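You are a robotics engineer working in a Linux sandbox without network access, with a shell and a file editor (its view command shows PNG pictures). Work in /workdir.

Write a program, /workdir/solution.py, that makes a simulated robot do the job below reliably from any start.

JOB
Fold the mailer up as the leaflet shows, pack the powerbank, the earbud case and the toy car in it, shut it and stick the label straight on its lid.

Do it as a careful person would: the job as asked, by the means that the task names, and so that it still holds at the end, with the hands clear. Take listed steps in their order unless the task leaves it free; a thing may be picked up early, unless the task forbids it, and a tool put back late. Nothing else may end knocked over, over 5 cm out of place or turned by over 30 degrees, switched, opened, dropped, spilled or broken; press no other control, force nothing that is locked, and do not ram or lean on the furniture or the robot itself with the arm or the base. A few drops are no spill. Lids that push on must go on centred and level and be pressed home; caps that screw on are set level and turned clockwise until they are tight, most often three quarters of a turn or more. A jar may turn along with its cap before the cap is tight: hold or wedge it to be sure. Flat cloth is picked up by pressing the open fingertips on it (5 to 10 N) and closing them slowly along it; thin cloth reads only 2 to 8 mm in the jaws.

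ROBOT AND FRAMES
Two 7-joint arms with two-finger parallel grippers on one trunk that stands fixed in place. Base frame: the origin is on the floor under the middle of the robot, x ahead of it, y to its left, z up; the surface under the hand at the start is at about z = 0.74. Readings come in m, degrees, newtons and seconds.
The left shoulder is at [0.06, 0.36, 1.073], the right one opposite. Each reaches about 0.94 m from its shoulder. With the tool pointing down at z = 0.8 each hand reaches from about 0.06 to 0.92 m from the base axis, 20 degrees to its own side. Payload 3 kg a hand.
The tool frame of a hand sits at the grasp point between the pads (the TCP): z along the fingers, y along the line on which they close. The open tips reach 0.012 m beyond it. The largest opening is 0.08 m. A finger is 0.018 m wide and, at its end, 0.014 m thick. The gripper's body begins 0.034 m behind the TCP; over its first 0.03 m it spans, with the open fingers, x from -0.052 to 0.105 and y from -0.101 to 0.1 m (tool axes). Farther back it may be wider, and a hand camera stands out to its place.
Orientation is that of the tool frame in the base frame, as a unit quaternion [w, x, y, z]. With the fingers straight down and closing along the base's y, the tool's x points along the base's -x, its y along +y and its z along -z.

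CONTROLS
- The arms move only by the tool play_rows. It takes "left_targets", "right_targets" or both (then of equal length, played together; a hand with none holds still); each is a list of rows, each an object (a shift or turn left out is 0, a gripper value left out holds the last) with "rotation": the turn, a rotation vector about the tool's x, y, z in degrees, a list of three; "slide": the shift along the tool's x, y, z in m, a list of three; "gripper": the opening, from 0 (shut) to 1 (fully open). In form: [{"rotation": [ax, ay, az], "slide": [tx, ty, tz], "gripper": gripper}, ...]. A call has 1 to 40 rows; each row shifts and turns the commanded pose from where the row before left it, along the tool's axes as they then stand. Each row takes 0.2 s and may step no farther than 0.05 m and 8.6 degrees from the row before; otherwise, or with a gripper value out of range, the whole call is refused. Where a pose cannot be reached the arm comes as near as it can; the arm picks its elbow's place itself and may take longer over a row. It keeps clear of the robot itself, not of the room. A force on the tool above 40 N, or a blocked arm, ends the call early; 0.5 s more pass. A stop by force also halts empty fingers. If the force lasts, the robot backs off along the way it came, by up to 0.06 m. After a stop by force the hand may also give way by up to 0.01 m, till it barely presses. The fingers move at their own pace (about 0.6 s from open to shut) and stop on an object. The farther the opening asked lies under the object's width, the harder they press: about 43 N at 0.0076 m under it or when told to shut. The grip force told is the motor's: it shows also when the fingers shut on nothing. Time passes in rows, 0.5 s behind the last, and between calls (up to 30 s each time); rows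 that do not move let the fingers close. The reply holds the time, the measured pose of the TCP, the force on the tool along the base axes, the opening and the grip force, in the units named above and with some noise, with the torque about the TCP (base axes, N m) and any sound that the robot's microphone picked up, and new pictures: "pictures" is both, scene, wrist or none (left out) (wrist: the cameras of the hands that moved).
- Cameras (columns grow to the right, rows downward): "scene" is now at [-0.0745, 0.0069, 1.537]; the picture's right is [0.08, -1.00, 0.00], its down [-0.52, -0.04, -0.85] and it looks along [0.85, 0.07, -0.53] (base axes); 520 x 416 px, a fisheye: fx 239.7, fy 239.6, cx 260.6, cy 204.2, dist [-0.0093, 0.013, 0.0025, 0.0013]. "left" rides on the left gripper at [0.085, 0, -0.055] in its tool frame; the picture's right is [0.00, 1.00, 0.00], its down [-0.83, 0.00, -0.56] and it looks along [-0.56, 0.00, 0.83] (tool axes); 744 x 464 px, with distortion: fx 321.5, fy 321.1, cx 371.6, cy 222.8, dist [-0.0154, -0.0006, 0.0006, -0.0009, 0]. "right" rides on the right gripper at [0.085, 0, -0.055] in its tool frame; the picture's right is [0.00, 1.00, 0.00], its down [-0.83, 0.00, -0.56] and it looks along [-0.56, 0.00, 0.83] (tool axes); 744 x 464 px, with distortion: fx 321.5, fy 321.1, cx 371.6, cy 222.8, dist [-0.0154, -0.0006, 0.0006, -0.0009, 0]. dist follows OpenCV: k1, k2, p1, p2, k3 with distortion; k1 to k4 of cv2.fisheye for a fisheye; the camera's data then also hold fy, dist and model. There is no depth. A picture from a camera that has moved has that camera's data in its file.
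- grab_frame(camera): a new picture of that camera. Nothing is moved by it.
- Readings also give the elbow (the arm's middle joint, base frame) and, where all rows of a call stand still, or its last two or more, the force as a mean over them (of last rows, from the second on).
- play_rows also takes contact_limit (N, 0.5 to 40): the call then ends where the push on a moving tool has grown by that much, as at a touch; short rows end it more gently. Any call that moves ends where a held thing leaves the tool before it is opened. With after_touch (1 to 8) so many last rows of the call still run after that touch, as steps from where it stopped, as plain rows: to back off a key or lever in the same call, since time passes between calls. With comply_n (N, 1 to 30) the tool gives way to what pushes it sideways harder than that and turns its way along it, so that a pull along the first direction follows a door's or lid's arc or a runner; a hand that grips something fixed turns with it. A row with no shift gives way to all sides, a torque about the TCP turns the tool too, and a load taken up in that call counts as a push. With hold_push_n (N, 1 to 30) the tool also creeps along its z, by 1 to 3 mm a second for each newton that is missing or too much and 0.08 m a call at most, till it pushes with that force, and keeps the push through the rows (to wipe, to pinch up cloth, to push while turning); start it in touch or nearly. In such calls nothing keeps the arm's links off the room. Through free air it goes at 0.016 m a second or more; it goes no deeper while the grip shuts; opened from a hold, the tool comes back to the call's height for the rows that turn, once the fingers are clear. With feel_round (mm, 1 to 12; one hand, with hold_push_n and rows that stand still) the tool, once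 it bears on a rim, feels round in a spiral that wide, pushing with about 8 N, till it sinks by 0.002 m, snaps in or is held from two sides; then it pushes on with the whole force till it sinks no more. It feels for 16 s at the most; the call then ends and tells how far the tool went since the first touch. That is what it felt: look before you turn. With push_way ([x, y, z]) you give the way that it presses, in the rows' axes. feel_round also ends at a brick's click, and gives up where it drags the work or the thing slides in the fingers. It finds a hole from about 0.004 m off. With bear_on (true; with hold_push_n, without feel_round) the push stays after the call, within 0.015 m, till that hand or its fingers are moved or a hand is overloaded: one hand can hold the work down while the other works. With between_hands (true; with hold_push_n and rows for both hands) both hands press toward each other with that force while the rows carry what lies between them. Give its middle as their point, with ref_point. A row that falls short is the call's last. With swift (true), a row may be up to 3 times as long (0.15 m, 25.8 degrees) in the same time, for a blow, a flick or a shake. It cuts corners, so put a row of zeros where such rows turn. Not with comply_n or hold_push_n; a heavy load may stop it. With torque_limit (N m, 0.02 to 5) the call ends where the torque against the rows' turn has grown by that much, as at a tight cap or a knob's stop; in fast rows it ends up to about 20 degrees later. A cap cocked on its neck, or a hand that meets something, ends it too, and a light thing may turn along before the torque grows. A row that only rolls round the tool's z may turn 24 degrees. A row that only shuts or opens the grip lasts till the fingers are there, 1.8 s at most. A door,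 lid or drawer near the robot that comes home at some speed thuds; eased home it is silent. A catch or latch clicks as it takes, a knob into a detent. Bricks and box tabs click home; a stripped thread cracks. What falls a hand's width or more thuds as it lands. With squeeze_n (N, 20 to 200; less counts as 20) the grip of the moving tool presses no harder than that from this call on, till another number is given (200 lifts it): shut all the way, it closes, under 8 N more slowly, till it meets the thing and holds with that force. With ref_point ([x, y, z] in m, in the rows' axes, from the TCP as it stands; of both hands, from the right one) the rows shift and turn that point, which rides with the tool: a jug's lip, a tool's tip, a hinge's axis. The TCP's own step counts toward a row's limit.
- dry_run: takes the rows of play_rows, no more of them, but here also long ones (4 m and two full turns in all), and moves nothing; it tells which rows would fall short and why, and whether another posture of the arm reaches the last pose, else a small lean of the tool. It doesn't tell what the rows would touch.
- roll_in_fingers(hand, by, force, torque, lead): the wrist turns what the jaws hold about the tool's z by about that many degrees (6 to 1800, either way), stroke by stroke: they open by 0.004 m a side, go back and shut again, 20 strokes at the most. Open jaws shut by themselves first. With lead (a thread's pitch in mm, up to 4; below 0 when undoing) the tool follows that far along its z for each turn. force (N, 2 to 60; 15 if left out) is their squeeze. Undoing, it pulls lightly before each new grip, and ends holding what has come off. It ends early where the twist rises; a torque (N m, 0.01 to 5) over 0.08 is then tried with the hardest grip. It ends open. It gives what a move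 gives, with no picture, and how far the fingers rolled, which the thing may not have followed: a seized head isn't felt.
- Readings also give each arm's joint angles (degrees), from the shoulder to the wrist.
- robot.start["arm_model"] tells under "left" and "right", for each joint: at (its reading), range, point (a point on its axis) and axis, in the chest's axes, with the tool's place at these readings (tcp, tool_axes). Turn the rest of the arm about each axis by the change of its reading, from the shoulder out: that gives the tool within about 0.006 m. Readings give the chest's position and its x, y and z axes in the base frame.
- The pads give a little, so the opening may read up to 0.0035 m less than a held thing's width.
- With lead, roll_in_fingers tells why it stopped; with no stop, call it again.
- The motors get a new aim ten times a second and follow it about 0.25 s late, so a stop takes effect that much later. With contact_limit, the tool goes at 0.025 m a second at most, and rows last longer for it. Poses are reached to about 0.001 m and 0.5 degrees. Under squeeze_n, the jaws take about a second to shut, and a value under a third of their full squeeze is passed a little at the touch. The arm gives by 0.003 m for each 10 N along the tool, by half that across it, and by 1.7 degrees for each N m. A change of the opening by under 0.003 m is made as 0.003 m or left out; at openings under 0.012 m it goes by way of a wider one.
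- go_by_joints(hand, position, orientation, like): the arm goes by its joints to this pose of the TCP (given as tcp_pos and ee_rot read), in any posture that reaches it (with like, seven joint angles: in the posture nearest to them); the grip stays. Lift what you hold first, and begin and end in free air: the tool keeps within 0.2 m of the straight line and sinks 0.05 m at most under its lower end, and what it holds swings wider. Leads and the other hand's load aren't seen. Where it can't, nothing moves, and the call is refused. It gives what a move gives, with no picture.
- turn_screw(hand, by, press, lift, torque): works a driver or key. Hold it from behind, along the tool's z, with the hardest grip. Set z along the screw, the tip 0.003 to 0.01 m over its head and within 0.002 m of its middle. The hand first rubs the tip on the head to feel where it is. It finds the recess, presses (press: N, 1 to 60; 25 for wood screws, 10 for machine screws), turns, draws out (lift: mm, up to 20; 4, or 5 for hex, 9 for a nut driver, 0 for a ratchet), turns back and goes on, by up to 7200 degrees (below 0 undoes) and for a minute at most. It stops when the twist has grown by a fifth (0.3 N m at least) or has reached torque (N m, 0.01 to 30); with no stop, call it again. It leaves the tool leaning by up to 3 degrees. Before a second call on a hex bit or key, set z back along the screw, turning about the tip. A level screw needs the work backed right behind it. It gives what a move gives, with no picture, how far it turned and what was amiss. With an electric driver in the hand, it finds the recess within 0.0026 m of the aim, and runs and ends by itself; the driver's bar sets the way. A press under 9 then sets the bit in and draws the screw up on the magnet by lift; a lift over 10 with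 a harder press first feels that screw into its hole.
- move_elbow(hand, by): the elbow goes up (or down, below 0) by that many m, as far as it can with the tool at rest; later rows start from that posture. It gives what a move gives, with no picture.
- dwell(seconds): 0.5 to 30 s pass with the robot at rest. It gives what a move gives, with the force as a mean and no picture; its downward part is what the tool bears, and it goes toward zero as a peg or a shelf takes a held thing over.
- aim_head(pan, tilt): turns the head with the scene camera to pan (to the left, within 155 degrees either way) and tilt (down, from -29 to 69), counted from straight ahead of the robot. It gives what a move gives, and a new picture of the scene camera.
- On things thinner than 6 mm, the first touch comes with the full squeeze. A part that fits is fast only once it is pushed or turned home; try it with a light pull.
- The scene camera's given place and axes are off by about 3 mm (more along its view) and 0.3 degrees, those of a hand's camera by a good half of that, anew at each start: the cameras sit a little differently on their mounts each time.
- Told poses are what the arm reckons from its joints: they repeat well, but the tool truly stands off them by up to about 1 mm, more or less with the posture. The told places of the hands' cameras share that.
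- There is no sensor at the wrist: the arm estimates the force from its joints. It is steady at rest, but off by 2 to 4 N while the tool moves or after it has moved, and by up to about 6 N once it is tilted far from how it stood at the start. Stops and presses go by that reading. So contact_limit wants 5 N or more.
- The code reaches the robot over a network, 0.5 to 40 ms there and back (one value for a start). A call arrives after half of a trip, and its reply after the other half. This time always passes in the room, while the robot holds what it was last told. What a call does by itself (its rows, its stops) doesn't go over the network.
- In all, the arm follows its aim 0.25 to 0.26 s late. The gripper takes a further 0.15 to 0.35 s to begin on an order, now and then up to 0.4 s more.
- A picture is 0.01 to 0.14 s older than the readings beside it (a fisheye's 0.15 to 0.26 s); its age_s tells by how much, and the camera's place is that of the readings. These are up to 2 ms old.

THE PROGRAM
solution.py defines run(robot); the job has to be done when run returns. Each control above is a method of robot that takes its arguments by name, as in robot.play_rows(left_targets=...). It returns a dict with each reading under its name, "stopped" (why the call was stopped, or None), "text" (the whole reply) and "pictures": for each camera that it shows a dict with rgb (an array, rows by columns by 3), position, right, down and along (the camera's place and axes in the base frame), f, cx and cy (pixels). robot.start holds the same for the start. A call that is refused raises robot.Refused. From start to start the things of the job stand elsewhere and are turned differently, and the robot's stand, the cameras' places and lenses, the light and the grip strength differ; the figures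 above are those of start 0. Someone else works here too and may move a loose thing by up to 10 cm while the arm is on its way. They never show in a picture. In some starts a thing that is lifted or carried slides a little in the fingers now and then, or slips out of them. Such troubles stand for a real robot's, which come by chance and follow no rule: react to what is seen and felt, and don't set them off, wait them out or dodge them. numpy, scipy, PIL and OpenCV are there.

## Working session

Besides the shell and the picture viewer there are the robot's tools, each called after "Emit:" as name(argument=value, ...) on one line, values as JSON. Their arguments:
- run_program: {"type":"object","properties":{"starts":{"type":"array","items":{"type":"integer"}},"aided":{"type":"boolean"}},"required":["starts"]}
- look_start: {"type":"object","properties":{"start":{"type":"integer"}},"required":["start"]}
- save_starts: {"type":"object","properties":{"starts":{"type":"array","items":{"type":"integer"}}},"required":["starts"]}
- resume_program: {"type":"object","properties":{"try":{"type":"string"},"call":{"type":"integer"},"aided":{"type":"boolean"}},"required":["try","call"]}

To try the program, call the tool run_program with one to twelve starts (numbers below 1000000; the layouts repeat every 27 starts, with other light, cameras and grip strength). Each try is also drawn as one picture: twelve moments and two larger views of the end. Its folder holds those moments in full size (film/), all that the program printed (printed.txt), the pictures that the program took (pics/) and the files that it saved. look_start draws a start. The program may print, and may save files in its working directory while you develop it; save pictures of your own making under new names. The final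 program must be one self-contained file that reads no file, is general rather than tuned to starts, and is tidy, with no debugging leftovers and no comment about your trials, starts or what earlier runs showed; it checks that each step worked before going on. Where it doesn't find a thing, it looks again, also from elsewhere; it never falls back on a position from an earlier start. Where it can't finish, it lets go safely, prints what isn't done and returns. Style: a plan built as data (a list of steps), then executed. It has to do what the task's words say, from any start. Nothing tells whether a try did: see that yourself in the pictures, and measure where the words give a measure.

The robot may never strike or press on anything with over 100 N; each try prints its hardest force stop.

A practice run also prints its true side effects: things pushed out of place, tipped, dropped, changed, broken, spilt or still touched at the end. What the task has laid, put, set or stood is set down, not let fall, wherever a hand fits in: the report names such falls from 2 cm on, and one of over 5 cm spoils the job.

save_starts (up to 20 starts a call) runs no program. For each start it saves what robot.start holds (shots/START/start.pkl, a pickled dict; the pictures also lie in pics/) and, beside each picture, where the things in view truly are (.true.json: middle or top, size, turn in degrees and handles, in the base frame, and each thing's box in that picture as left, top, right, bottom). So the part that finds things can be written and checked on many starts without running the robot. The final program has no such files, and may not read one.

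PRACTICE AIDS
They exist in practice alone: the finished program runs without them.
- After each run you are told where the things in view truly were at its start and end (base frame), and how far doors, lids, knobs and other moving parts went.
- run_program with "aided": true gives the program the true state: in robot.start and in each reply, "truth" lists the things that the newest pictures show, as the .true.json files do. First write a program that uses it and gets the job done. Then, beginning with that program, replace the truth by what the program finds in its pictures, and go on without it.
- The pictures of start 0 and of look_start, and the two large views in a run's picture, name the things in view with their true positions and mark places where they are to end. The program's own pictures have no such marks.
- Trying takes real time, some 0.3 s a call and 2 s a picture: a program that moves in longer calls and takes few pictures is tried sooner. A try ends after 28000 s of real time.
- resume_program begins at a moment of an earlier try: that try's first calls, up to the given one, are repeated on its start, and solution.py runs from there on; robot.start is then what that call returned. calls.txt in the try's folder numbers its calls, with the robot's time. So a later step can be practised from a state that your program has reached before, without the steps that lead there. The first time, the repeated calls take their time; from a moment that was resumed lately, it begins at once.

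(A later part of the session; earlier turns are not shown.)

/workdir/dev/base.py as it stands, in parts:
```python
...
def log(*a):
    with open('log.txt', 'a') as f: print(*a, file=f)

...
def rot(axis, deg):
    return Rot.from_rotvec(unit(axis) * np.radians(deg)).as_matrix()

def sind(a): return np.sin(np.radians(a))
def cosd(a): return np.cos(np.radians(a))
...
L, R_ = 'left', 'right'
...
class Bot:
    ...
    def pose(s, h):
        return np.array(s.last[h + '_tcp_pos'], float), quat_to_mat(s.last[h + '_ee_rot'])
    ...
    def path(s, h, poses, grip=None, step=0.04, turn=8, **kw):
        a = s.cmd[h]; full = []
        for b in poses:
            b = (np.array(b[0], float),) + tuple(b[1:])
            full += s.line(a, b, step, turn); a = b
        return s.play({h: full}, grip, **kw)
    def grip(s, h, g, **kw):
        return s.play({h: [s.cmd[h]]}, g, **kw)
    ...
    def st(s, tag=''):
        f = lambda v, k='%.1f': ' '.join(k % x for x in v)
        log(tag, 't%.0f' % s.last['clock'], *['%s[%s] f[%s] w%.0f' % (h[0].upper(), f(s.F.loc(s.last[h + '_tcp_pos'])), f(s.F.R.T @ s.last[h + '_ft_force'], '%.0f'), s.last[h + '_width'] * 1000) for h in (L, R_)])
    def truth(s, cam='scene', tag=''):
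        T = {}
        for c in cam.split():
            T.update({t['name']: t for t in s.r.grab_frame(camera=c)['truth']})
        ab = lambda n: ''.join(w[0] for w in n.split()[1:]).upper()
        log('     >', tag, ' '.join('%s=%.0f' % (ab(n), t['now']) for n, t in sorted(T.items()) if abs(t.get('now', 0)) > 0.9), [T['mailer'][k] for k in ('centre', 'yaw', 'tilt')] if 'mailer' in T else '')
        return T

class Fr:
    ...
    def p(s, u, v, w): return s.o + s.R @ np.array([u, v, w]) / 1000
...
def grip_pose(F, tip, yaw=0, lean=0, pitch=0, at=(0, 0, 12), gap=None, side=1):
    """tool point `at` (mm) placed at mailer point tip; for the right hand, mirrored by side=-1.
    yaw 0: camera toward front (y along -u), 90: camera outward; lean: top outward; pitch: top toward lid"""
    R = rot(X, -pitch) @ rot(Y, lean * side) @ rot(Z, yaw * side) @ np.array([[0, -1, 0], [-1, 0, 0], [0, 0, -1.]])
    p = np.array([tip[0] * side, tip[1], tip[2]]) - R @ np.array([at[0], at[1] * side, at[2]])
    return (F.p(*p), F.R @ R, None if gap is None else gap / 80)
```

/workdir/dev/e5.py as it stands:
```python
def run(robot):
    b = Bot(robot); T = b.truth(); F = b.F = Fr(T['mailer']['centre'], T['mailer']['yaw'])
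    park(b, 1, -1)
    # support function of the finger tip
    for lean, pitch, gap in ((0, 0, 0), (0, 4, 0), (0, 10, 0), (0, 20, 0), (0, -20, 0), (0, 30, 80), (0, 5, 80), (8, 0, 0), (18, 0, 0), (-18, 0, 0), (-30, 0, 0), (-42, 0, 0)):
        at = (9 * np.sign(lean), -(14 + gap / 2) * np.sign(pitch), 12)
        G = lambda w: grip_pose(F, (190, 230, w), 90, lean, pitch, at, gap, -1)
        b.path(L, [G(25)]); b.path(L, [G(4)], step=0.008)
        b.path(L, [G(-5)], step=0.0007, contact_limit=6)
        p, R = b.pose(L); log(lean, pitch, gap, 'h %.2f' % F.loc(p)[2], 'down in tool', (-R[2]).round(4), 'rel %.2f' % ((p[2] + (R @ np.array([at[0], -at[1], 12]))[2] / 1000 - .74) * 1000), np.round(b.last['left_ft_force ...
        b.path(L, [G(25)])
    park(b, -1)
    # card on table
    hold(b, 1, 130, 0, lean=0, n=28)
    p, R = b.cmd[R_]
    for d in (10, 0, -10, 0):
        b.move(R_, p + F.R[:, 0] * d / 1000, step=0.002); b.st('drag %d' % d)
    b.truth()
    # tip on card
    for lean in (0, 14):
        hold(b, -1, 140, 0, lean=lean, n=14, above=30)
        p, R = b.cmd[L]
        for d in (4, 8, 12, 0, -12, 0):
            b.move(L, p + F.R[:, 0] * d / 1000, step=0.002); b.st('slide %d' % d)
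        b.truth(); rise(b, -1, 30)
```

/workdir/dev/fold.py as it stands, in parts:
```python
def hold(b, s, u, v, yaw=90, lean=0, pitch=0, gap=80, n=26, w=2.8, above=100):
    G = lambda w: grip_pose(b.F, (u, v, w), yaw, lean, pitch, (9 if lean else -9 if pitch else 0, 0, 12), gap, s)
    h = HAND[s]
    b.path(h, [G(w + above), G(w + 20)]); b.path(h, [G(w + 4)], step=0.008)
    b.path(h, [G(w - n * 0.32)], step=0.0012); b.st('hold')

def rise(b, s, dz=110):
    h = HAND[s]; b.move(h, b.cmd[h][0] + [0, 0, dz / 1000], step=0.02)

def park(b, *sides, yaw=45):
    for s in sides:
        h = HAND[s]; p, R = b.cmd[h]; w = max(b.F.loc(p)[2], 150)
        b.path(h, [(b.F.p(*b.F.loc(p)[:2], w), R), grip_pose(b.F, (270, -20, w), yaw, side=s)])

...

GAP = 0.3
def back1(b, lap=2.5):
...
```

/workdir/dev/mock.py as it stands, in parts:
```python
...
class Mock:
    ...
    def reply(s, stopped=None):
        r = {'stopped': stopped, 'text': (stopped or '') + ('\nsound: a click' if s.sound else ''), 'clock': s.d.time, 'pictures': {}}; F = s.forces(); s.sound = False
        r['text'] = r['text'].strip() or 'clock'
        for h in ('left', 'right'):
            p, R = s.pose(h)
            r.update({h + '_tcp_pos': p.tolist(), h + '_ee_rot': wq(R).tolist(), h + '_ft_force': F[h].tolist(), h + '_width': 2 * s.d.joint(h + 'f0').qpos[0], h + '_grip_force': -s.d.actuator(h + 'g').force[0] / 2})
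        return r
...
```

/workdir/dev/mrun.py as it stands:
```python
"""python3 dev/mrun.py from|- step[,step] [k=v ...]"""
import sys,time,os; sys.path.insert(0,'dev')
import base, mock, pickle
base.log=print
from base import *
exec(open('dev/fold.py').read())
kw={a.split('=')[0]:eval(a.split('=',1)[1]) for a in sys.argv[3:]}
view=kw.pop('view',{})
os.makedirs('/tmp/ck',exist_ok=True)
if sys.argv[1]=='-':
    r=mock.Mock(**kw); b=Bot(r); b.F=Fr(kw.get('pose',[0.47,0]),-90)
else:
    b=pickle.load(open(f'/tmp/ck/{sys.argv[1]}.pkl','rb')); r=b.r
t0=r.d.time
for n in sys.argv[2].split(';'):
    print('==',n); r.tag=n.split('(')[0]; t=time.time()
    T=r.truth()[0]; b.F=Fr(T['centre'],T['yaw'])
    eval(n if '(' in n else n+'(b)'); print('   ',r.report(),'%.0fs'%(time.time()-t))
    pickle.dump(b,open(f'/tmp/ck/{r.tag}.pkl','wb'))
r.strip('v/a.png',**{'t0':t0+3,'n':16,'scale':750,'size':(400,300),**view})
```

Emit:
resume_program(try="runs/021_start25", call=22, aided=true)

```text
start 25: the program ran to its end; ended at 65 s after 14 calls; force stops 1, the hardest at 79 N; side effects: post box is still touched; picture: runs/022_start25/film.png
truly, at the start (base frame, m): mailer middle [0.426, 0.036, 0.741], turned -91.0 degrees; powerbank middle [0.518, 0.45, 0.75], turned 143.0 degrees; mailer inside top [0.43, 0.036, 0.743], turned -91.0 degrees; earbud case middle [0.543, 0.284, 0.751], turned 46.0 degrees; toy car middle [0.377, 0.463, 0.752], turned 3.0 degrees; label middle [0.57, -0.261, 0.815], turned -58.0 degrees; mailer lid middle [0.605, 0.033, 0.741], turned to -0.0 degrees (shut 90.0, open 0.0); mailer back wall middle [0.516, 0.035, 0.741], turned to -0.0 degrees (shut 90.0, open 0.0); mailer right lid wing middle [0.604, -0.082, 0.741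], turned to 0.0 degrees (shut 90.0, open 0.0); mailer right back ear middle [0.513, -0.092, 0.741], turned to 0.0 degrees (shut 90.0, open 0.0); mailer tuck flap middle [0.691, 0.032, 0.741], turned to -0.0 degrees (shut 90.0, open 0.0); mailer left lid wing middle [0.608, 0.148, 0.741], turned to 0.0 degrees (shut 90.0, open 0.0); mailer left back ear middle [0.517, 0.161, 0.741], turned to 0.0 degrees (shut 90.0, open 0.0); mailer right outer wall middle [0.424, -0.099, 0.741], turned to -0.0 degrees (shut 90.0, open 0.0); mailer right wall top middle [0.423, -0.134, 0.741], turned to 0.0 degrees (shut 90.0, open 0.0); label feeder middle [0.604, -0.24, 0.777], turned -58.0 degrees
truly, at the end (base frame, m): mailer middle [0.431, 0.036, 0.742], turned -90.0 degrees; powerbank middle [0.518, 0.45, 0.75], turned 143.0 degrees; mailer inside top [0.435, 0.036, 0.743], turned -90.0 degrees; earbud case middle [0.543, 0.284, 0.751], turned 46.0 degrees; toy car middle [0.377, 0.463, 0.752], turned 3.0 degrees; label middle [0.57, -0.261, 0.815], turned -58.0 degrees; mailer front wall middle [0.362, 0.037, 0.771], turned to 71.2 degrees (shut 90.0, open 0.0); mailer tuck flap middle [0.695, 0.035, 0.759], turned to 0.4 degrees (shut 90.0, open 0.0); mailer right front ear middle [0.361, -0.089, 0.77], turned to -1.1 degrees (shut 90.0, open 0.0); mailer right outer wall middle [0.43, -0.099, 0.742], turned to 0.2 degrees (shut 90.0, open 0.0); mailer back wall middle [0.522, 0.036, 0.743], turned to 3.1 degrees (shut 90.0, open 0.0); mailer lid middle [0.61, 0.035, 0.75], turned to 2.4 degrees (shut 90.0, open 0.0); mailer left front ear middle [0.363, 0.163, 0.77], turned to -1.1 degrees (shut 90.0, open 0.0); mailer right wall top middle [0.43, -0.134, 0.742], turned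 to -0.0 degrees (shut 90.0, open 0.0); mailer left outer wall middle [0.432, 0.171, 0.742], turned to 0.1 degrees (shut 90.0, open 0.0); mailer right back ear middle [0.52, -0.09, 0.743], turned to -0.0 degrees (shut 90.0, open 0.0)
truly, parts that move: mailer lid turns from 90 (shut) to 0 (open) degrees: -0 at the start, -0 to 2.4 on the way, 2.4 at the end; mailer back wall turns from 90 (shut) to 0 (open) degrees: -0 at the start, -0 to 3.1 on the way, 3.1 at the end; mailer right lid wing turns from 90 (shut) to 0 (open) degrees: 0 at the start, 0 to 0 on the way, 0 at the end; mailer right back ear turns from 90 (shut) to 0 (open) degrees: 0 at the start, 0 to 0 on the way, -0 at the end; mailer tuck flap turns from 90 (shut) to 0 (open) degrees: -0 at the start, -0 to 0.4 on the way, 0.4 at the end; mailer left lid wing turns from 90 (shut) to 0 (open) degrees: 0 at the start, 0 to 0 on the way, 0 at the end; mailer left back ear turns from 90 (shut) to 0 (open) degrees: 0 at the start, 0 to 0.1 on the way, 0.1 at the end; mailer right outer wall turns from 90 (shut) to 0 (open) degrees: -0 at the start, -0 to 0.2 on the way, 0.2 at the end
```

```bash
cd /workdir && ./last 200
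```

```text
/workdir/runs/022_start25
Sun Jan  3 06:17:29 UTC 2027
== back1
     >  RFE=-1 [[0.431, 0.036, 0.742], -90.0, 0]
touch -0.1 t47 L[-30.4 314.1 11.9] f[-1 -2 4] w0 R[270.6 -20.9 162.3] f[0 -1 -0] w80
hold t54 L[-29.9 314.5 16.1] f[0 0 -1] w0 R[20.2 -29.5 15.0] f[5 -3 19] w80
lap t56 L[-30.1 306.8 13.6] f[1 3 -1] w0 R[20.1 -29.5 15.0] f[5 -3 19] w80
  ! ['stopped in row 23 (right hand): the force on the tool passed its limit at 79 N (the readings are from after the stop); the commanded pose is now the measured one']
 t62 L[-29.5 253.2 156.9] f[-0 -0 -0] w0 R[19.2 -29.6 15.6] f[0 -0 -1] w80
     >  BW=3 FW=71 LFE=-1 L=2 RFE=-1 [[0.431, 0.036, 0.741], -90.0, 0]
 t65 L[-30.2 315.7 52.4] f[1 -0 -1] w0 R[19.2 -28.6 15.4] f[0 0 2] w80
     >  BW=3 FW=71 LFE=-1 L=2 RFE=-1 [[0.431, 0.036, 0.741], -90.0, 0]
```

```bash
cd /workdir
python3 - <<'E'
s=open('dev/fold.py').read()
s=s[:s.index('GAP = 0.3')]+'''def about(F, pose, point, axis, deg):
    S = F.R @ rot(axis, deg) @ F.R.T; o = F.p(*point)
    return (o + S @ (pose[0] - o), S @ pose[1]) + tuple(pose[2:])

def on_front(b, s, u, a, h, gap, lean=0, yaw=90):
    return grip_pose(b.F, (u, -59 - h * cosd(a), 1.4 + h * sind(a)), yaw, lean, a - 90, (0, 0, 0), gap, s)

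def back0(b, a=71, swing=46):
    hold(b, -1, 74, 124, lean=8, n=20)
    P = lambda h, gap: on_front(b, 1, 65, a, h, gap)
    b.path(R_, [P(130, 40), P(85, 40)]); b.path(R_, [P(52, 40)], step=.01); b.grip(R_, 0); b.st('pinch'); b.truth()
    S = lambda f: about(b.F, P(52, 0), (0, 59, 1.4), X, -f)
    b.path(R_, [S(f) for f in range(2, swing + 1, 2)]); b.st(); b.truth()
    b.path(R_, [S(f) for f in range(swing - 3, -1, -3)]); b.st(); b.truth()
    rise(b, -1, 20); rise(b, -1, 100); b.truth()
    b.grip(R_, .5); b.path(R_, [P(100, 40)]); b.truth()

def hook(b, th, bend=10, off=0, out=0, r=137):
    n = th + bend
    d = 10.4 * max(cosd(n), 0) + 15.3 * max(-cosd(n), 0) + 14 * abs(sind(n)) + 1.4 + off
    return grip_pose(b.F, (87 + out, 59 + 63 * cosd(th) + r * cosd(n) + d * sind(n), 1.4 + 63 * sind(th) + r * sind(n) - d * cosd(n)), -90, 55, 0, (0, 0, -3), 0, -1)

def back1(b, rest=17):
    b.path(L, [grip_pose(b.F, (200, 150, 170), 0, 0, side=-1), grip_pose(b.F, (180, 230, 150), -90, 40, gap=0, side=-1)])
    hold(b, 1, 40, -36, 0, n=18)
    b.path(L, [hook(b, rest, 0, 12, 40), hook(b, rest, 0, 12)], step=.015); b.st(); b.truth()
    b.path(L, [hook(b, a) for a in range(rest - 8, 101, 3)], step=.012); b.st(); b.truth()
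    b.path(L, [hook(b, a) for a in range(96, 30, -5)], step=.02); b.st(); b.truth()

def back2(b, peak=135):
    rise(b, 1, 80); hold(b, 1, 215, 0, gap=74, n=22, above=80)
    b.path(L, [hook(b, a) for a in range(33, 121, 3)], step=.012); b.st(); b.truth()
    b.path(L, [hook(b, a) for a in range(123, peak + 1, 2)], step=.012); b.st(); b.truth()
    b.path(L, [hook(b, a) for a in range(peak - 4, 48, -5)], step=.02); b.st(); b.truth()
'''
open('dev/fold.py','w').write(s)
E
time python3 dev/mrun.py - "front1;front2;back0;back1;back2" "pose=(0.426,0.036,-90)" "edge=0.105" "view=dict(t0=40)" | cut -c1-330
```

```text
== front1
hold t10 L[-68.3 84.0 16.5] f[2 0 26] w80 R[270.0 -20.0 322.0] f[0 0 0] w80
 t19 L[-68.7 84.3 16.5] f[0 1 26] w80 R[20.3 -97.6 63.1] f[-0 -6 4] w80
     >  FW=69 [[0.4269, 0.0358, 0.7414], -89.8, 0]
     >  FW=32 [[0.4269, 0.0358, 0.7414], -89.8, 0]
    L.tip|base:12.3 L.tip|lid:8.2 R.tip|front wall:11.3 peak {'l': 27, 'r': 11}
    {'lim': (17, 'rJ4=157@11.0'), 'arm': (0.024, 'wrist-l7@18.6'), 'err': (0, 'r@9.8')} gap 47 L.body-R.body@18.6 3s
== front2
hold t27 L[-42.9 200.0 15.7] f[1 0 25] w80 R[19.6 -144.4 24.0] f[0 0 0] w80
 t34 L[-43.1 200.2 15.6] f[0 1 25] w80 R[20.4 -37.4 46.8] f[0 -8 7] w80
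     >  FW=139 LFE=-4 RFE=-4 [[0.4274, 0.0358, 0.7414], -89.8, 0]
     >  FW=74 [[0.4274, 0.0358, 0.7415], -89.7, 0]
    L.tip|base:2.2 L.tip|lid:7.9 L.tip|tuck flap:11.6 R.tip|front wall:11.4 peak {'l': 28, 'r': 13}
    {'lim': (13, 'rJ4=161@38.6'), 'arm': (0.048, 'wrist-l6@33.8'), 'err': (0, 'r@40.6')} gap 82 L.body-R.body@21.4 2s
== back0
hold t46 L[-66.8 124.0 15.8] f[1 0 20] w80 R[270.0 -21.0 162.0] f[0 0 0] w80
pinch t50 L[-67.0 124.0 15.8] f[0 -0 19] w80 R[65.0 -76.0 50.6] f[0 -0 0] w2
     >  FW=71 [[0.4274, 0.0358, 0.7414], -89.7, 0]
 t55 L[-67.0 124.3 16.0] f[-0 1 20] w80 R[65.2 0.1 132.1] f[1 -2 -1] w2
     >  BW=44 FW=72 [[0.4453, 0.0357, 0.7838], -89.6, 45]
 t59 L[-67.1 123.9 15.8] f[-0 -0 19] w80 R[65.0 -75.1 53.2] f[-0 -0 1] w2
     >  BW=1 FW=71 [[0.4275, 0.0358, 0.7424], -89.7, 1]
     >  BW=15 FW=71 [[0.4276, 0.0357, 0.7423], -89.7, 1]
     >  BW=14 FW=74 [[0.4268, 0.0366, 0.7559], -90.8, 14]
    L.tip|back wall:8.4 L.tip|lid:6.0 R.tip|front wall:12.3 R.fing|front wall:0.1 peak {'l': 20, 'r': 3}
    {'lim': (10, 'rJ4=164@46.0'), 'arm': (0.009, 'wrist-block@54.8'), 'err': (0, 'r@62.4')} gap 0 L.body-R.body@48.8 2s
== back1
hold t75 L[-187.7 230.0 159.2] f[0 0 0] w-0 R[40.0 -36.0 14.7] f[0 -0 18] w80
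 t78 L[-85.4 258.5 32.2] f[-3 1 1] w-0 R[40.2 -36.0 14.7] f[1 0 18] w80
     >  BW=13 FW=74 LLW=-5 [[0.4254, 0.0359, 0.7414], -91.0, 0]
 t85 L[-85.0 24.5 197.9] f[-2 6 0] w-0 R[39.9 -37.1 14.9] f[-1 -5 18] w80
     >  BW=101 FW=74 L=6 TF=-10 [[0.424, 0.0367, 0.7416], -90.2, 0]
 t88 L[-84.6 228.5 108.1] f[-0 0 0] w-0 R[39.9 -36.6 14.7] f[-0 -3 18] w80
     >  BW=43 FW=74 L=-1 [[0.424, 0.0367, 0.7414], -90.2, 0]
    R.tip|front wall:0.4 R.tip|base:5.7 L.body|left lid wing:1.6 L.fing|tuck flap:2.5 L.tip|tuck flap:6.5 R.link7|tuck flap:3.9 peak {'l': 7, 'r': 25}
    {'lim': (23, 'rJ4=151@62.8'), 'arm': (0.081, 'cam-l7@84.4'), 'err': (0, 'r@88.0')} gap 75 L.tip0-R.body@84.8 2s
== back2
hold t96 L[-82.1 232.2 108.1] f[-0 -0 0] w-0 R[215.0 -0.0 14.4] f[-0 -0 21] w74
 t103 L[-84.6 -43.5 173.5] f[-0 1 1] w-0 R[214.9 -0.1 14.4] f[-0 -0 21] w74
     >  BW=119 FW=74 L=10 TF=1 [[0.4199, 0.0368, 0.7414], -89.2, 0]
 t104 L[-84.6 -85.0 141.0] f[0 1 1] w-0 R[214.9 -0.0 14.4] f[-0 -0 21] w74
     >  BW=133 FW=74 L=11 TF=2 [[0.4189, 0.0369, 0.7414], -88.9, 0]
 t108 L[-84.5 181.4 159.4] f[0 0 0] w-0 R[215.0 -0.0 14.4] f[0 -0 22] w74
     >  BW=65 FW=74 [[0.4188, 0.0369, 0.7414], -88.9, 0]
    R.tip|base:2.1 L.body|left lid wing:0.1 R.tip|right inner wall:4.4 L.fing|tuck flap:1.0 L.tip|tuck flap:1.5 peak {'l': 3, 'r': 24}
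    {'lim': (10, 'lJ4=164@103.8'), 'arm': (0.151, 'body-body@89.0'), 'err': (0, 'r@99.8')} gap 1000  2s
real	0m12.414s
user	0m12.398s
sys	0m0.112s
```

View /workdir/v/a.png

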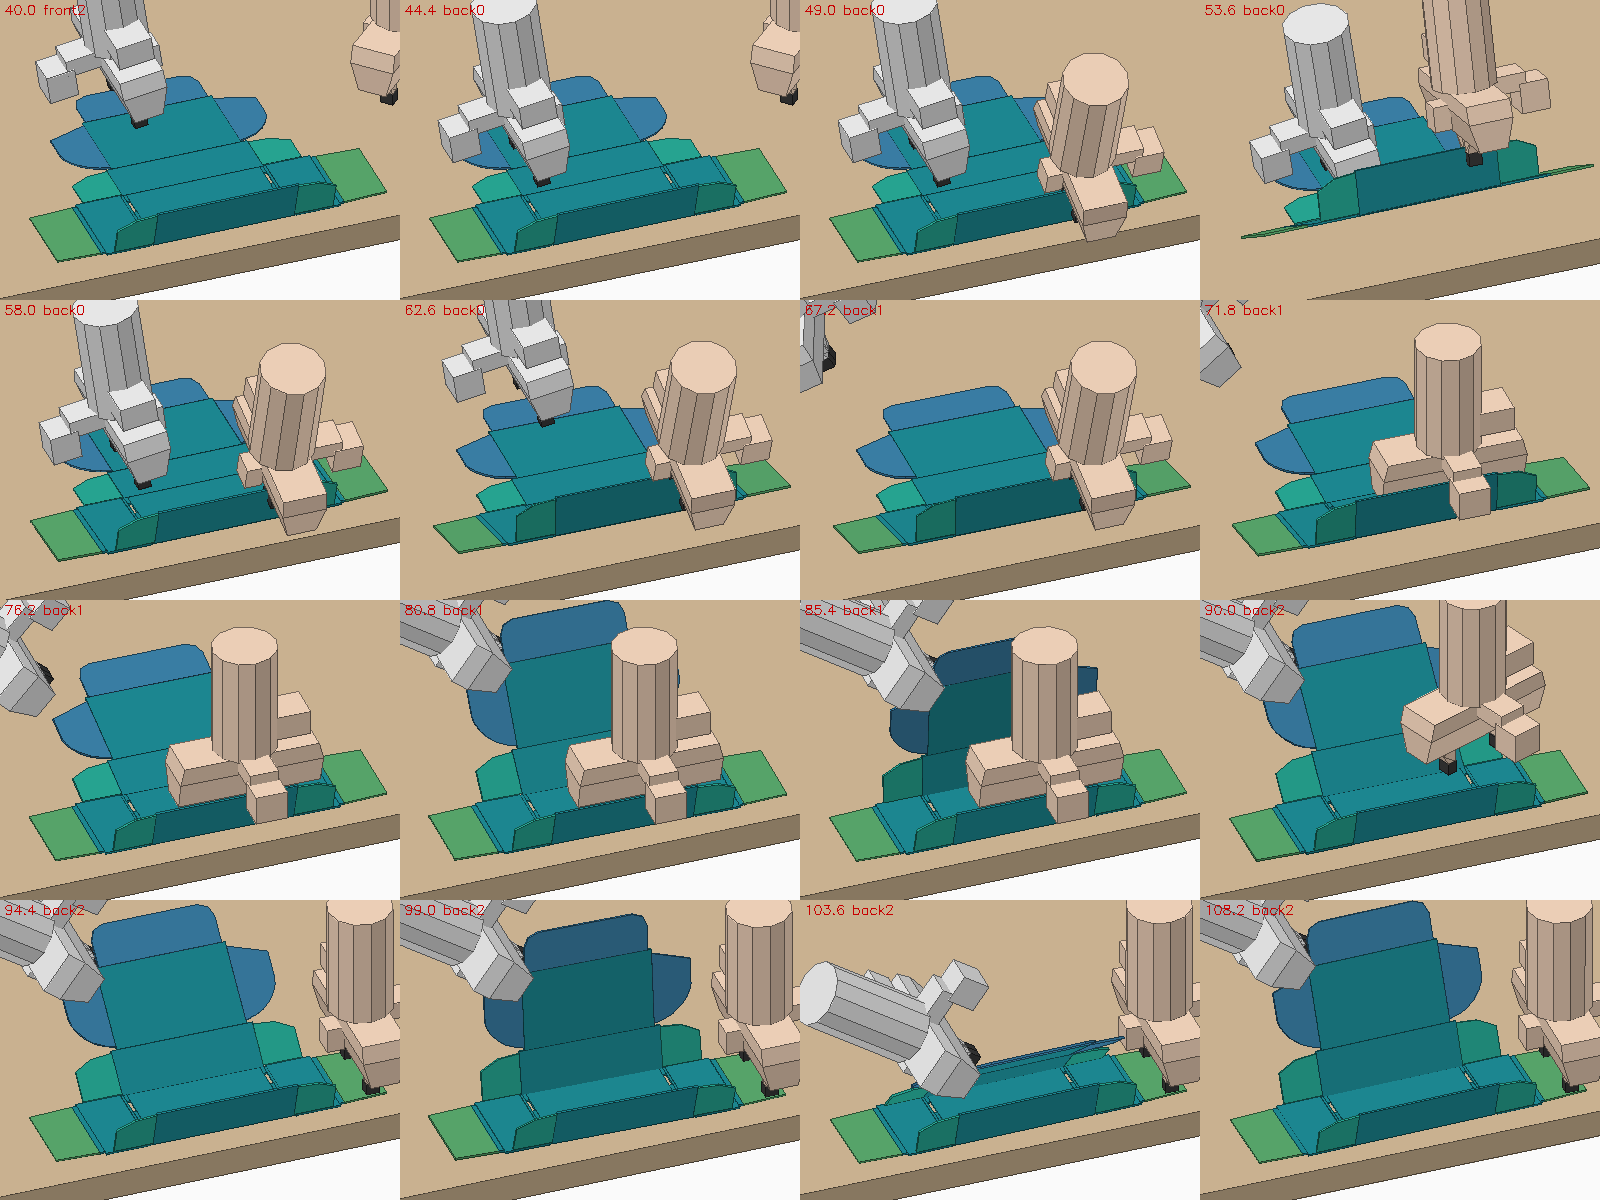

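```bash
cd /workdir && sed -i 's/hold(b, -1, 74, 124, lean=8, n=20)/hold(b, -1, 84, 124, n=18)/; s/on_front(b, 1, 65, a, h, gap)/on_front(b, 1, 85, a, h, gap)/; s/swing=46/swing=50/; s/rest - 8, 101, 3/rest - 8, 92, 3/; s/range(96, 30, -5)/range(87, 25, -5)/; s/range(33, 121, 3)/range(30, 121, 3)/' dev/fold.py && python3 dev/mrun.py front2 "back0;back1;back2" | grep -v "^ *>" | cut -c1-250 | grep -A1 peak; dev/mk "back0;back1;back2"
```

```text
    L.tip|back wall:5.9 L.tip|lid:3.8 L.tip|left lid wing:1.4 R.tip|front wall:12.8 peak {'l': 19, 'r': 3}
    {'lim': (10, 'rJ4=164@46.0'), 'arm': (0.036, 'wrist-block@54.4'), 'err': (0, 'r@63.2')} gap 0 L.link7-R.bump@55.6 2s
--
    R.tip|front wall:21.4 R.tip|base:8.0 R.tip|right outer wall:1.0 L.body|left lid wing:5.2 L.fing|left lid wing:12.0 R.body|front wall:0.2 L.tip|left lid wing:1.2 L.tip|lid:3.3 L.tip|tuck flap:2.7 peak {'l': 14, 'r': 25}
    {'lim': (21, 'rJ4=153@63.4'), 'arm': (0.094, 'cam-l7@84.6'), 'err': (0, 'r@87.8')} gap 88 L.cam-R.link7@84.6 3s
--
    R.tip|base:2.3 R.body|front wall:0.3 R.tip|front wall:0.3 L.body|left lid wing:0.3 R.tip|right inner wall:4.3 L.fing|tuck flap:0.8 L.tip|tuck flap:1.3 peak {'l': 3, 'r': 24}
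    {'lim': (15, 'lJ4=159@104.4'), 'arm': (0.157, 'body-body@88.4'), 'err': (0, 'r@99.6')} gap 1000  2s
```

Emit:
resume_program(try="runs/021_start25", call=22, aided=true)

```text
start 25: the program ran to its end; ended at 111 s after 40 calls; force stops 1, the hardest at 40 N; side effects: post box right inner is still touched; picture: runs/023_start25/film.png
truly, at the start (base frame, m): mailer middle [0.426, 0.036, 0.741], turned -91.0 degrees; powerbank middle [0.518, 0.45, 0.75], turned 143.0 degrees; mailer inside top [0.43, 0.036, 0.743], turned -91.0 degrees; earbud case middle [0.543, 0.284, 0.751], turned 46.0 degrees; toy car middle [0.377, 0.463, 0.752], turned 3.0 degrees; label middle [0.57, -0.261, 0.815], turned -58.0 degrees; mailer lid middle [0.605, 0.033, 0.741], turned to -0.0 degrees (shut 90.0, open 0.0); mailer back wall middle [0.516, 0.035, 0.741], turned to -0.0 degrees (shut 90.0, open 0.0); mailer right lid wing middle [0.604, -0.082, 0.741], turned to 0.0 degrees (shut 90.0, open 0.0); mailer right back ear middle [0.513, -0.092, 0.741], turned to 0.0 degrees (shut 90.0, open 0.0); mailer tuck flap middle [0.691, 0.032, 0.741], turned to -0.0 degrees (shut 90.0, open 0.0); mailer left lid wing middle [0.608, 0.148, 0.741], turned to 0.0 degrees (shut 90.0, open 0.0); mailer left back ear middle [0.517, 0.161, 0.741], turned to 0.0 degrees (shut 90.0, open 0.0); mailer right outer wall middle [0.424, -0.099, 0.741], turned to -0.0 degrees (shut 90.0, open 0.0); mailer right wall top middle [0.423, -0.134, 0.741], turned to 0.0 degrees (shut 90.0, open 0.0); label feeder middle [0.604, -0.24, 0.777], turned -58.0 degrees
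truly, at the end (base frame, m): mailer middle [0.435, 0.034, 0.742], turned -93.0 degrees; powerbank middle [0.518, 0.45, 0.75], turned 143.0 degrees; mailer inside top [0.439, 0.034, 0.743], turned -93.0 degrees; earbud case middle [0.543, 0.284, 0.751], turned 46.0 degrees; toy car middle [0.377, 0.463, 0.752], turned 3.0 degrees; mailer right inner wall middle [0.422, -0.17, 0.741], turned to 0.0 degrees (shut 90.0, open 0.0); mailer right wall top middle [0.425, -0.136, 0.741], turned to -0.0 degrees (shut 90.0, open 0.0); mailer right outer wall middle [0.427, -0.101, 0.741], turned to -0.0 degrees (shut 90.0, open 0.0); mailer right front ear middle [0.358, -0.088, 0.77], turned to -1.1 degrees (shut 90.0, open 0.0); mailer right back ear middle [0.516, -0.097, 0.747], turned to 0.0 degrees (shut 90.0, open 0.0); mailer left lid wing middle [0.619, 0.138, 0.762], turned to 0.6 degrees (shut 90.0, open 0.0); mailer lid middle [0.612, 0.023, 0.762], turned to -0.6 degrees (shut 90.0, open 0.0); mailer tuck flap middle [0.696, 0.018, 0.776], turned to 0.1 degrees (shut 90.0, open 0.0); mailer left back ear middle [0.53, 0.154, 0.747], turned to 0.8 degrees (shut 90.0, open 0.0); label feeder middle [0.604, -0.24, 0.777], turned -58.0 degrees; mailer back wall middle [0.525, 0.028, 0.747], turned to 10.0 degrees (shut 90.0, open 0.0)
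truly, parts that move: mailer lid turns from 90 (shut) to 0 (open) degrees: -0 at the start, -0.8 to 0.5 on the way, -0.6 at the end; mailer back wall turns from 90 (shut) to 0 (open) degrees: -0 at the start, -0 to 48 on the way, 10 at the end; mailer right lid wing turns from 90 (shut) to 0 (open) degrees: 0 at the start, 0 to 0 on the way, 0 at the end; mailer right back ear turns from 90 (shut) to 0 (open) degrees: 0 at the start, 0 to 0 on the way, 0 at the end; mailer tuck flap turns from 90 (shut) to 0 (open) degrees: -0 at the start, -0 to 0.1 on the way, 0.1 at the end; mailer left lid wing turns from 90 (shut) to 0 (open) degrees: 0 at the start, 0 to 0.8 on the way, 0.6 at the end; mailer left back ear turns from 90 (shut) to 0 (open) degrees: 0 at the start, 0 to 0.8 on the way, 0.8 at the end; mailer right outer wall turns from 90 (shut) to 0 (open) degrees: -0 at the start, -0 to 0.1 on the way, -0 at the end
```

```bash
cd /workdir && ./last 200
```

```text
/workdir/runs/023_start25
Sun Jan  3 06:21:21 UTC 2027
== back0
     >  RFE=-1 [[0.431, 0.036, 0.742], -90.0, 0]
hold t47 L[-84.3 125.0 14.9] f[-3 -5 15] w80 R[270.5 -20.8 162.2] f[1 -1 -0] w80
pinch t52 L[-84.1 125.4 14.9] f[-2 -2 14] w80 R[85.3 -75.9 50.5] f[1 -2 0] w3
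     >  FW=71 RFE=-1 [[0.432, 0.036, 0.742], -90.0, 0]
 t57 L[-84.1 125.9 15.1] f[-2 -0 14] w80 R[85.8 9.7 135.5] f[-1 -2 -1] w3
     >  BW=48 FW=73 LOW=1 RFE=-1 [[0.453, 0.035, 0.787], -90.0, 48]
 t61 L[-84.1 125.9 14.9] f[-2 -1 13] w80 R[85.1 -74.2 55.1] f[0 1 2] w3
     >  BW=2 FW=71 RFE=-1 [[0.432, 0.036, 0.743], -90.0, 2]
     >  BW=9 FW=72 RFE=-1 [[0.432, 0.036, 0.743], -90.0, 1]
     >  BW=9 FW=71 RFE=-1 [[0.433, 0.036, 0.751], -90.0, 9]
== back1
     >  BW=9 FW=71 RFE=-1 [[0.433, 0.036, 0.751], -90.0, 9]
hold t78 L[-187.7 230.6 159.7] f[1 -0 -2] w0 R[39.5 -36.2 15.2] f[6 -5 20] w80
  ! ['stopped in row 13 (right hand): the force on the tool passed its limit at 40 N (the readings are from after the stop); the commanded pose is now the measured one']
 t81 L[-86.7 258.3 32.6] f[-1 -1 0] w0 R[39.4 -34.7 15.8] f[0 -1 -1] w80
     >  BW=10 FW=71 RFE=-1 [[0.434, 0.034, 0.742], -93.0, 0]
 t88 L[-84.9 52.8 201.3] f[2 1 -1] w0 R[39.2 -34.8 15.6] f[1 -0 -1] w80
     >  BW=10 FW=71 LFE=-1 RFE=-1 [[0.434, 0.034, 0.742], -93.0, 0]
 t91 L[-85.2 235.4 96.3] f[1 0 -1] w0 R[39.0 -34.8 15.6] f[1 -0 -1] w80
     >  BW=10 FW=71 RFE=-1 [[0.435, 0.034, 0.742], -93.0, 0]
== back2
     >  BW=10 FW=71 RFE=-1 [[0.435, 0.034, 0.742], -93.0, 0]
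hold t99 L[-99.4 228.3 96.9] f[0 -0 -1] w0 R[215.6 -0.3 15.3] f[4 -4 24] w74
 t106 L[-85.9 -44.4 173.7] f[-0 -0 0] w0 R[215.6 -0.3 15.3] f[4 -4 24] w74
     >  FW=71 LFE=-1 RFE=-1 [[0.435, 0.034, 0.742], -93.0, 0]
 t108 L[-85.5 -86.1 141.9] f[1 0 1] w0 R[215.6 -0.3 15.3] f[4 -4 24] w74
     >  FW=71 LFE=-1 RFE=-1 [[0.435, 0.034, 0.742], -93.0, 0]
 t111 L[-85.8 180.6 160.7] f[-0 -0 2] w0 R[215.6 -0.3 15.3] f[5 -5 26] w74
     >  RFE=-1 [[0.435, 0.034, 0.742], -93.0, 0]
```

```bash
cd /workdir && cat >> dev/fold.py <<'E'

def tilt_test(b, a=71):
    park(b, -1)
    P = lambda h, gap: on_front(b, 1, 30, a, h, gap, lean=20)
    b.path(R_, [P(130, 40), P(85, 40)]); b.path(R_, [P(54, 40)], step=.01); b.grip(R_, 0); b.st('pinch'); b.truth()
    def S(f, up=0):
        p = about(b.F, P(54, 0), (0, -59, 1.4), X, f); return (p[0] + Z * up / 1000,) + p[1:]
    for f, up in ((10, 0), (20, 0), (30, 0), (40, 0), (40, 30), (30, 30), (20, 30), (0, 2)):
        b.path(R_, [S(f, up)], step=.01, turn=3); b.st('%d %d' % (f, up)); b.truth(); log(b.last['right_joint angles'], b.last['right_ft_torque'])
    for f in (15, 30, 45, 60):
        b.path(R_, [about(b.F, S(0, 2), (103, 0, 1.4), Y, g) for g in range(f - 12, f + 1, 3)], step=.01, turn=3); b.st('roll %d' % f); b.truth(); log(b.last['right_joint angles'], b.last['right_ft_torque'])
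    b.path(R_, [about(b.F, S(0, 2), (103, 0, 1.4), Y, g) for g in range(57, -1, -3)], step=.01, turn=3); b.st(); b.truth()
    b.grip(R_, .5); b.path(R_, [P(100, 40)]); b.truth()
E
python3 dev/mrun.py front2 "tilt_test" 2>&1 | tail -3 | cut -c1-250; sed -i "s/r.update({h + '_tcp_pos'/r.update({h + '_joint angles': '', h + '_ft_torque': '', h + '_tcp_pos'/" dev/mock.py;  python3 dev/mrun.py front2 "tilt_test" 2>&1 | grep -v '^ *$' | tail -18 | cut -c1-250; dev/mk tilt_test
```

```text
  File "<string>", line 1, in <module>
  File "<string>", line 80, in tilt_test
KeyError: 'right_joint angles'
0 2 t59 L[-270.0 -20.0 162.0] f[0 0 0] w80 R[30.0 -76.6 54.4] f[0 -0 -0] w2
     >  FW=71 [[0.4275, 0.0353, 0.7427], -89.9, 1]
roll 15 t61 L[-270.0 -20.0 162.0] f[0 0 0] w80 R[46.2 -76.4 72.1] f[-0 1 2] w2
     >  FW=71 RIW=3 ROW=2 RWT=5 [[0.4283, 0.0263, 0.7669], -90.8, 9]
roll 30 t63 L[-270.0 -20.0 162.0] f[0 0 0] w80 R[64.9 -77.2 90.7] f[-10 -1 28] w2
     >  BW=-2 FW=73 RIW=1 ROW=2 RWT=15 [[0.4281, 0.0143, 0.7946], -91.1, 19]
  ! ['stopped in row 3 (right hand): force over 40 N']
roll 45 t64 L[-270.0 -20.0 162.0] f[0 0 0] w80 R[69.2 -77.3 95.3] f[-1 1 3] w2
     >  BW=-2 FW=71 RIW=7 ROW=2 RWT=12 [[0.4281, 0.0119, 0.799], -91.4, 21]
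  ! ['stopped in row 3 (right hand): force over 40 N']
roll 60 t65 L[-270.0 -20.0 162.0] f[0 0 0] w80 R[76.9 -77.8 102.1] f[-0 0 3] w2
     >  BW=-1 FW=71 RIW=7 ROW=2 RWT=16 [[0.4279, 0.0067, 0.809], -91.6, 24]
  ! ['stopped in row 3 (right hand): force over 40 N']
 t66 L[-270.0 -20.0 162.0] f[0 0 0] w80 R[83.6 -78.2 107.2] f[-1 -0 3] w2
     >  BW=-1 FW=71 RIW=7 ROW=2 RWT=19 [[0.4277, 0.0018, 0.8171], -91.7, 27]
     >  FW=74 RWT=6 [[0.4408, 0.0251, 0.7414], -94.9, 0]
    R.tip|front wall:24.1 R.cam|right front ear:28.2 peak {'l': 0, 'r': 41}
    {'lim': (0, 'rJ6=-33@48.4'), 'arm': (0.192, 'body-block@44.8'), 'err': (107, 'r@64.0')} gap 1000  2s
```

```bash
cd /workdir && python3 - <<'E'
s=open('dev/fold.py').read()
s=s[:s.index('def back0')]+'''def back0(b, a=71, swing=78):
    hold(b, -1, 80, 157, n=18)
    P = lambda h, gap: on_front(b, 1, 85, a, h, gap, 20)
    b.path(R_, [P(130, 40), P(85, 40)]); b.path(R_, [P(52, 40)], step=.01); b.grip(R_, 0); b.st('pinch')
    S = lambda f: about(b.F, P(52, 0), (0, 59, 1.4), X, -f)
    b.path(R_, [S(f) for f in range(2, swing + 1, 2)]); b.st(); b.truth()
    b.path(R_, [S(f) for f in range(swing - 3, -1, -3)]); b.st(); b.truth()
    h = b.cmd[L]; b.path(L, [about(b.F, h, (0, 59, 1.4), X, f) for f in range(1, 30, 2)], step=.005); rise(b, -1, 80); b.truth()
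    b.path(R_, [S(f) for f in range(2, 23, 2)]);
    b.grip(R_, .5); b.path(R_, [about(b.F, P(100, 40), (0, 59, 1.4), X, -22)]); b.truth()

def hook(b, th, bend=10, off=0, out=0, r=137):
    n = th + bend
    d = 11.7 * max(cosd(n), 0) + 15.3 * max(-cosd(n), 0) + 14 * abs(sind(n)) + 1.4 + off
    return grip_pose(b.F, (87 + out, 59 + 63 * cosd(th) + r * cosd(n) + d * sind(n), 1.4 + 63 * sind(th) + r * sind(n) - d * cosd(n)), -90, 50, 0, (0, 0, -3), 0, -1)

def back1(b, rest=22):
    b.path(L, [grip_pose(b.F, (200, 150, 190), 0, 0, side=-1), grip_pose(b.F, (180, 230, 170), -90, 40, gap=0, side=-1)])
    G = lambda w: grip_pose(b.F, (40, -24, w), 0, 0, 0, gap=80)
    b.path(R_, [G(150)]); b.path(R_, [G(10)], step=.008)
    hold(b, 1, 40, -32, 0, n=18, above=20)
    b.path(L, [hook(b, rest, 0, 12, 40), hook(b, rest, 0, 12)], step=.015); b.st(); b.truth()
    b.path(L, [hook(b, a) for a in range(rest - 8, 92, 3)], step=.012); b.st(); b.truth()
    b.path(L, [hook(b, a) for a in range(87, 25, -5)], step=.02); b.st(); b.truth()

def back2(b, peak=137):
    rise(b, 1, 80); hold(b, 1, 215, 0, gap=74, n=22, above=80)
    b.path(L, [hook(b, a) for a in range(30, 121, 3)], step=.012); b.st(); b.truth()
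    b.path(L, [hook(b, a) for a in range(123, peak + 1, 2)], step=.012); b.st(); b.truth('scene right')
    b.path(L, [hook(b, a) for a in range(peak - 4, 48, -5)], step=.02); b.st(); b.truth('scene right')
'''
open('dev/fold.py','w').write(s)
for f in ('dev/mrun.py','dev/mk'):
    s=open(f).read()
    s=s.replace("b.F=Fr(T['centre'],T['yaw'])","b.F=frame(T)").replace("b.F = Fr(T['mailer']['centre'], T['mailer']['yaw'])","b.F = frame(T['mailer'])")
    open(f,'w').write(s)
open('dev/base.py','a').write('''
def frame(t):
    F = Fr(t['centre'], t['yaw']); return Fr(F.p(0, -59 * (1 - cosd(t['tilt'])), 0), t['yaw'])
''')
E
python3 dev/mrun.py front2 "back0;back1;back2" 2>&1 | cut -c1-250; dev/mk "back0;back1;back2"
```

```text
== back0
hold t45 L[-80.0 157.0 14.7] f[-0 0 18] w80 R[270.0 -21.0 162.0] f[0 0 0] w80
pinch t50 L[-80.0 157.0 14.7] f[-0 0 18] w80 R[85.0 -76.0 50.6] f[0 -0 -0] w2
 t58 L[-81.3 159.9 15.4] f[-6 13 20] w80 R[86.9 74.9 144.9] f[10 -16 7] w2
     >  BW=66 FW=79 L=4 [[0.4733, 0.0317, 0.8016], -86.9, 70]
 t64 L[-80.0 156.8 14.7] f[-0 -1 18] w80 R[85.1 -75.6 51.1] f[0 2 2] w2
     >  FW=71 [[0.428, 0.0353, 0.7414], -89.5, 0]
     >  BW=28 FW=71 [[0.4279, 0.0352, 0.7414], -89.7, 0]
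     >  BW=29 FW=74 [[0.4353, 0.0352, 0.7702], -89.7, 29]
    L.tip|back wall:10.2 L.tip|lid:18.8 R.tip|front wall:21.9 L.bump|front wall:17.0 peak {'l': 25, 'r': 24}
    {'lim': (0, 'rJ6=-33@48.4'), 'arm': (0.051, 'wrist-block@55.2'), 'err': (1, 'r@64.0')} gap 93 L.link7-R.block@57.6 5s
== back1
hold t90 L[-187.7 230.0 179.2] f[0 0 0] w-0 R[40.0 -32.0 14.7] f[0 -0 18] w80
 t93 L[-85.0 255.5 47.2] f[-1 0 0] w-0 R[40.0 -32.0 14.7] f[0 -0 18] w80
     >  BW=20 FW=74 LLW=-2 L=-2 [[0.4277, 0.0352, 0.7414], -89.6, 0]
 t98 L[-84.7 56.4 200.5] f[0 1 -0] w-0 R[40.0 -32.0 14.7] f[0 -0 18] w80
     >  BW=89 FW=74 L=10 [[0.4277, 0.0351, 0.7414], -89.6, 0]
 t102 L[-84.7 236.1 95.2] f[-0 0 0] w-0 R[40.0 -32.0 14.7] f[0 -0 18] w80
     >  BW=39 FW=74 [[0.4277, 0.0351, 0.7414], -89.6, 0]
    R.tip|front wall:0.2 R.fing|front wall:0.1 R.body|front wall:0.3 R.tip|base:2.3 L.body|left lid wing:2.1 L.fing|tuck flap:1.5 L.tip|tuck flap:1.3 peak {'l': 3, 'r': 18}
    {'lim': (21, 'rJ4=153@73.2'), 'arm': (0.079, 'wrist-block@73.2'), 'err': (0, 'r@99.6')} gap 79 L.cam-R.link7@98.4 2s
== back2
hold t110 L[-84.4 236.4 95.2] f[-0 -0 0] w-0 R[215.0 -0.0 14.4] f[-0 -0 21] w74
 t116 L[-85.1 -43.5 173.2] f[-1 1 0] w-0 R[215.0 -0.1 14.5] f[-0 -0 21] w74
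     >  BW=120 FW=74 L=10 RBE=-1 ROW=1 [[0.4219, 0.0351, 0.747], -88.2, 2]
 t118 L[-85.5 -89.8 135.7] f[-3 1 1] w-0 R[215.0 -0.1 14.5] f[0 -0 21] w74
     >  BW=134 FW=74 LBE=-1 L=12 RBE=-2 ROW=2 TF=1 [[0.4178, 0.0349, 0.7442], -87.1, 2]
 t122 L[-84.7 176.2 163.1] f[0 0 0] w-0 R[215.0 -0.0 14.4] f[0 -0 22] w74
     >  BW=66 FW=74 [[0.4178, 0.0349, 0.7414], -87.0, 0]
    R.tip|base:1.9 R.tip|right inner wall:5.0 L.fing|tuck flap:0.7 L.tip|tuck flap:3.9 L.tip|lid:1.5 peak {'l': 5, 'r': 25}
    {'lim': (10, 'lJ4=164@118.0'), 'arm': (0.153, 'body-body@102.4'), 'err': (0, 'r@122.0')} gap 1000  2s
```

```bash
cd /workdir && sed -i 's/swing=78/swing=64/; s/85, a, h, gap, 20)/85, a, h, gap, 6)/; s/hold(b, -1, 80, 157, n=18)/hold(b, -1, 86, 159, n=18)/; s/rest=22/rest=19/; s/range(1, 30, 2)/range(1, 24, 2)/; s/range(2, 23, 2)/range(2, 19, 2)/; s/X, -22)/X, -18)/' dev/fold.py; python3 dev/mrun.py front2 "back0;back1;back2" 2>&1 | cut -c1-250 | grep -A1 peak; dev/mk "back0;back1;back2"
```

```text
    L.tip|back wall:9.6 L.tip|lid:4.7 L.tip|left lid wing:1.7 R.tip|front wall:15.7 peak {'l': 20, 'r': 5}
    {'lim': (8, 'rJ4=166@46.0'), 'arm': (0.041, 'wrist-block@55.2'), 'err': (0, 'r@69.6')} gap 92 L.link7-R.block@56.4 3s
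--
    R.body|front wall:0.1 R.tip|base:2.6 L.body|left lid wing:1.2 L.fing|tuck flap:3.2 L.tip|tuck flap:1.3 peak {'l': 4, 'r': 19}
    {'lim': (22, 'rJ4=152@69.8'), 'arm': (0.083, 'wrist-l7@69.8'), 'err': (0, 'r@98.2')} gap 79 L.cam-R.link7@95.4 2s
--
    R.tip|base:1.9 R.tip|right inner wall:5.0 L.fing|tuck flap:0.7 L.tip|tuck flap:3.9 L.tip|lid:1.3 peak {'l': 5, 'r': 25}
    {'lim': (10, 'lJ4=164@115.0'), 'arm': (0.153, 'body-body@99.4'), 'err': (0, 'r@99.8')} gap 1000  2s
```

Emit:
resume_program(try="runs/021_start25", call=22, aided=true)

```text
start 25: the program ran to its end; ended at 123 s after 44 calls; force stops 0; side effects: post box right inner is still touched; picture: runs/024_start25/film.png
truly, at the start (base frame, m): mailer middle [0.426, 0.036, 0.741], turned -91.0 degrees; powerbank middle [0.518, 0.45, 0.75], turned 143.0 degrees; mailer inside top [0.43, 0.036, 0.743], turned -91.0 degrees; earbud case middle [0.543, 0.284, 0.751], turned 46.0 degrees; toy car middle [0.377, 0.463, 0.752], turned 3.0 degrees; label middle [0.57, -0.261, 0.815], turned -58.0 degrees; mailer lid middle [0.605, 0.033, 0.741], turned to -0.0 degrees (shut 90.0, open 0.0); mailer back wall middle [0.516, 0.035, 0.741], turned to -0.0 degrees (shut 90.0, open 0.0); mailer right lid wing middle [0.604, -0.082, 0.741], turned to 0.0 degrees (shut 90.0, open 0.0); mailer right back ear middle [0.513, -0.092, 0.741], turned to 0.0 degrees (shut 90.0, open 0.0); mailer tuck flap middle [0.691, 0.032, 0.741], turned to -0.0 degrees (shut 90.0, open 0.0); mailer left lid wing middle [0.608, 0.148, 0.741], turned to 0.0 degrees (shut 90.0, open 0.0); mailer left back ear middle [0.517, 0.161, 0.741], turned to 0.0 degrees (shut 90.0, open 0.0); mailer right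 outer wall middle [0.424, -0.099, 0.741], turned to -0.0 degrees (shut 90.0, open 0.0); mailer right wall top middle [0.423, -0.134, 0.741], turned to 0.0 degrees (shut 90.0, open 0.0); label feeder middle [0.604, -0.24, 0.777], turned -58.0 degrees
truly, at the end (base frame, m): mailer middle [0.429, 0.037, 0.742], turned -90.0 degrees; powerbank middle [0.518, 0.45, 0.75], turned 143.0 degrees; mailer inside top [0.433, 0.037, 0.743], turned -90.0 degrees; earbud case middle [0.543, 0.284, 0.751], turned 46.0 degrees; toy car middle [0.377, 0.463, 0.752], turned 3.0 degrees; mailer right inner wall middle [0.427, -0.167, 0.741], turned to 0.1 degrees (shut 90.0, open 0.0); mailer right wall top middle [0.427, -0.133, 0.741], turned to -0.1 degrees (shut 90.0, open 0.0); mailer right outer wall middle [0.428, -0.098, 0.742], turned to 0.0 degrees (shut 90.0, open 0.0); mailer left lid wing middle [0.534, 0.152, 0.854], turned to 0.3 degrees (shut 90.0, open 0.0); mailer tuck flap middle [0.564, 0.036, 0.933], turned to 0.8 degrees (shut 90.0, open 0.0); mailer right front ear middle [0.359, -0.089, 0.77], turned to -0.9 degrees (shut 90.0, open 0.0); mailer right back ear middle [0.499, -0.09, 0.769], turned to -1.4 degrees (shut 90.0, open 0.0); mailer lid middle [0.533, 0.036, 0.853], turned to 1.1 degrees (shut 90.0, open 0.0); mailer right lid wing middle [0.533, -0.079, 0.854], turned to 0.0 degrees (shut 90.0, open 0.0); mailer left back ear middle [0.501, 0.163, 0.769], turned to -1.3 degrees (shut 90.0, open 0.0); mailer back wall middle [0.5, 0.036, 0.771], turned to 67.3 degrees (shut 90.0, open 0.0)
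truly, parts that move: mailer lid turns from 90 (shut) to 0 (open) degrees: -0 at the start, -0.1 to 12.6 on the way, 1.1 at the end; mailer back wall turns from 90 (shut) to 0 (open) degrees: -0 at the start, -0 to 137.2 on the way, 67.3 at the end; mailer right lid wing turns from 90 (shut) to 0 (open) degrees: 0 at the start, 0 to 0 on the way, 0 at the end; mailer right back ear turns from 90 (shut) to 0 (open) degrees: 0 at the start, -3.7 to 0 on the way, -1.4 at the end; mailer tuck flap turns from 90 (shut) to 0 (open) degrees: -0 at the start, -0 to 0.8 on the way, 0.8 at the end; mailer left lid wing turns from 90 (shut) to 0 (open) degrees: 0 at the start, 0 to 1 on the way, 0.3 at the end; mailer left back ear turns from 90 (shut) to 0 (open) degrees: 0 at the start, -2.6 to 1.2 on the way, -1.3 at the end; mailer right outer wall turns from 90 (shut) to 0 (open) degrees: -0 at the start, -0 to 2.1 on the way, 0 at the end
```

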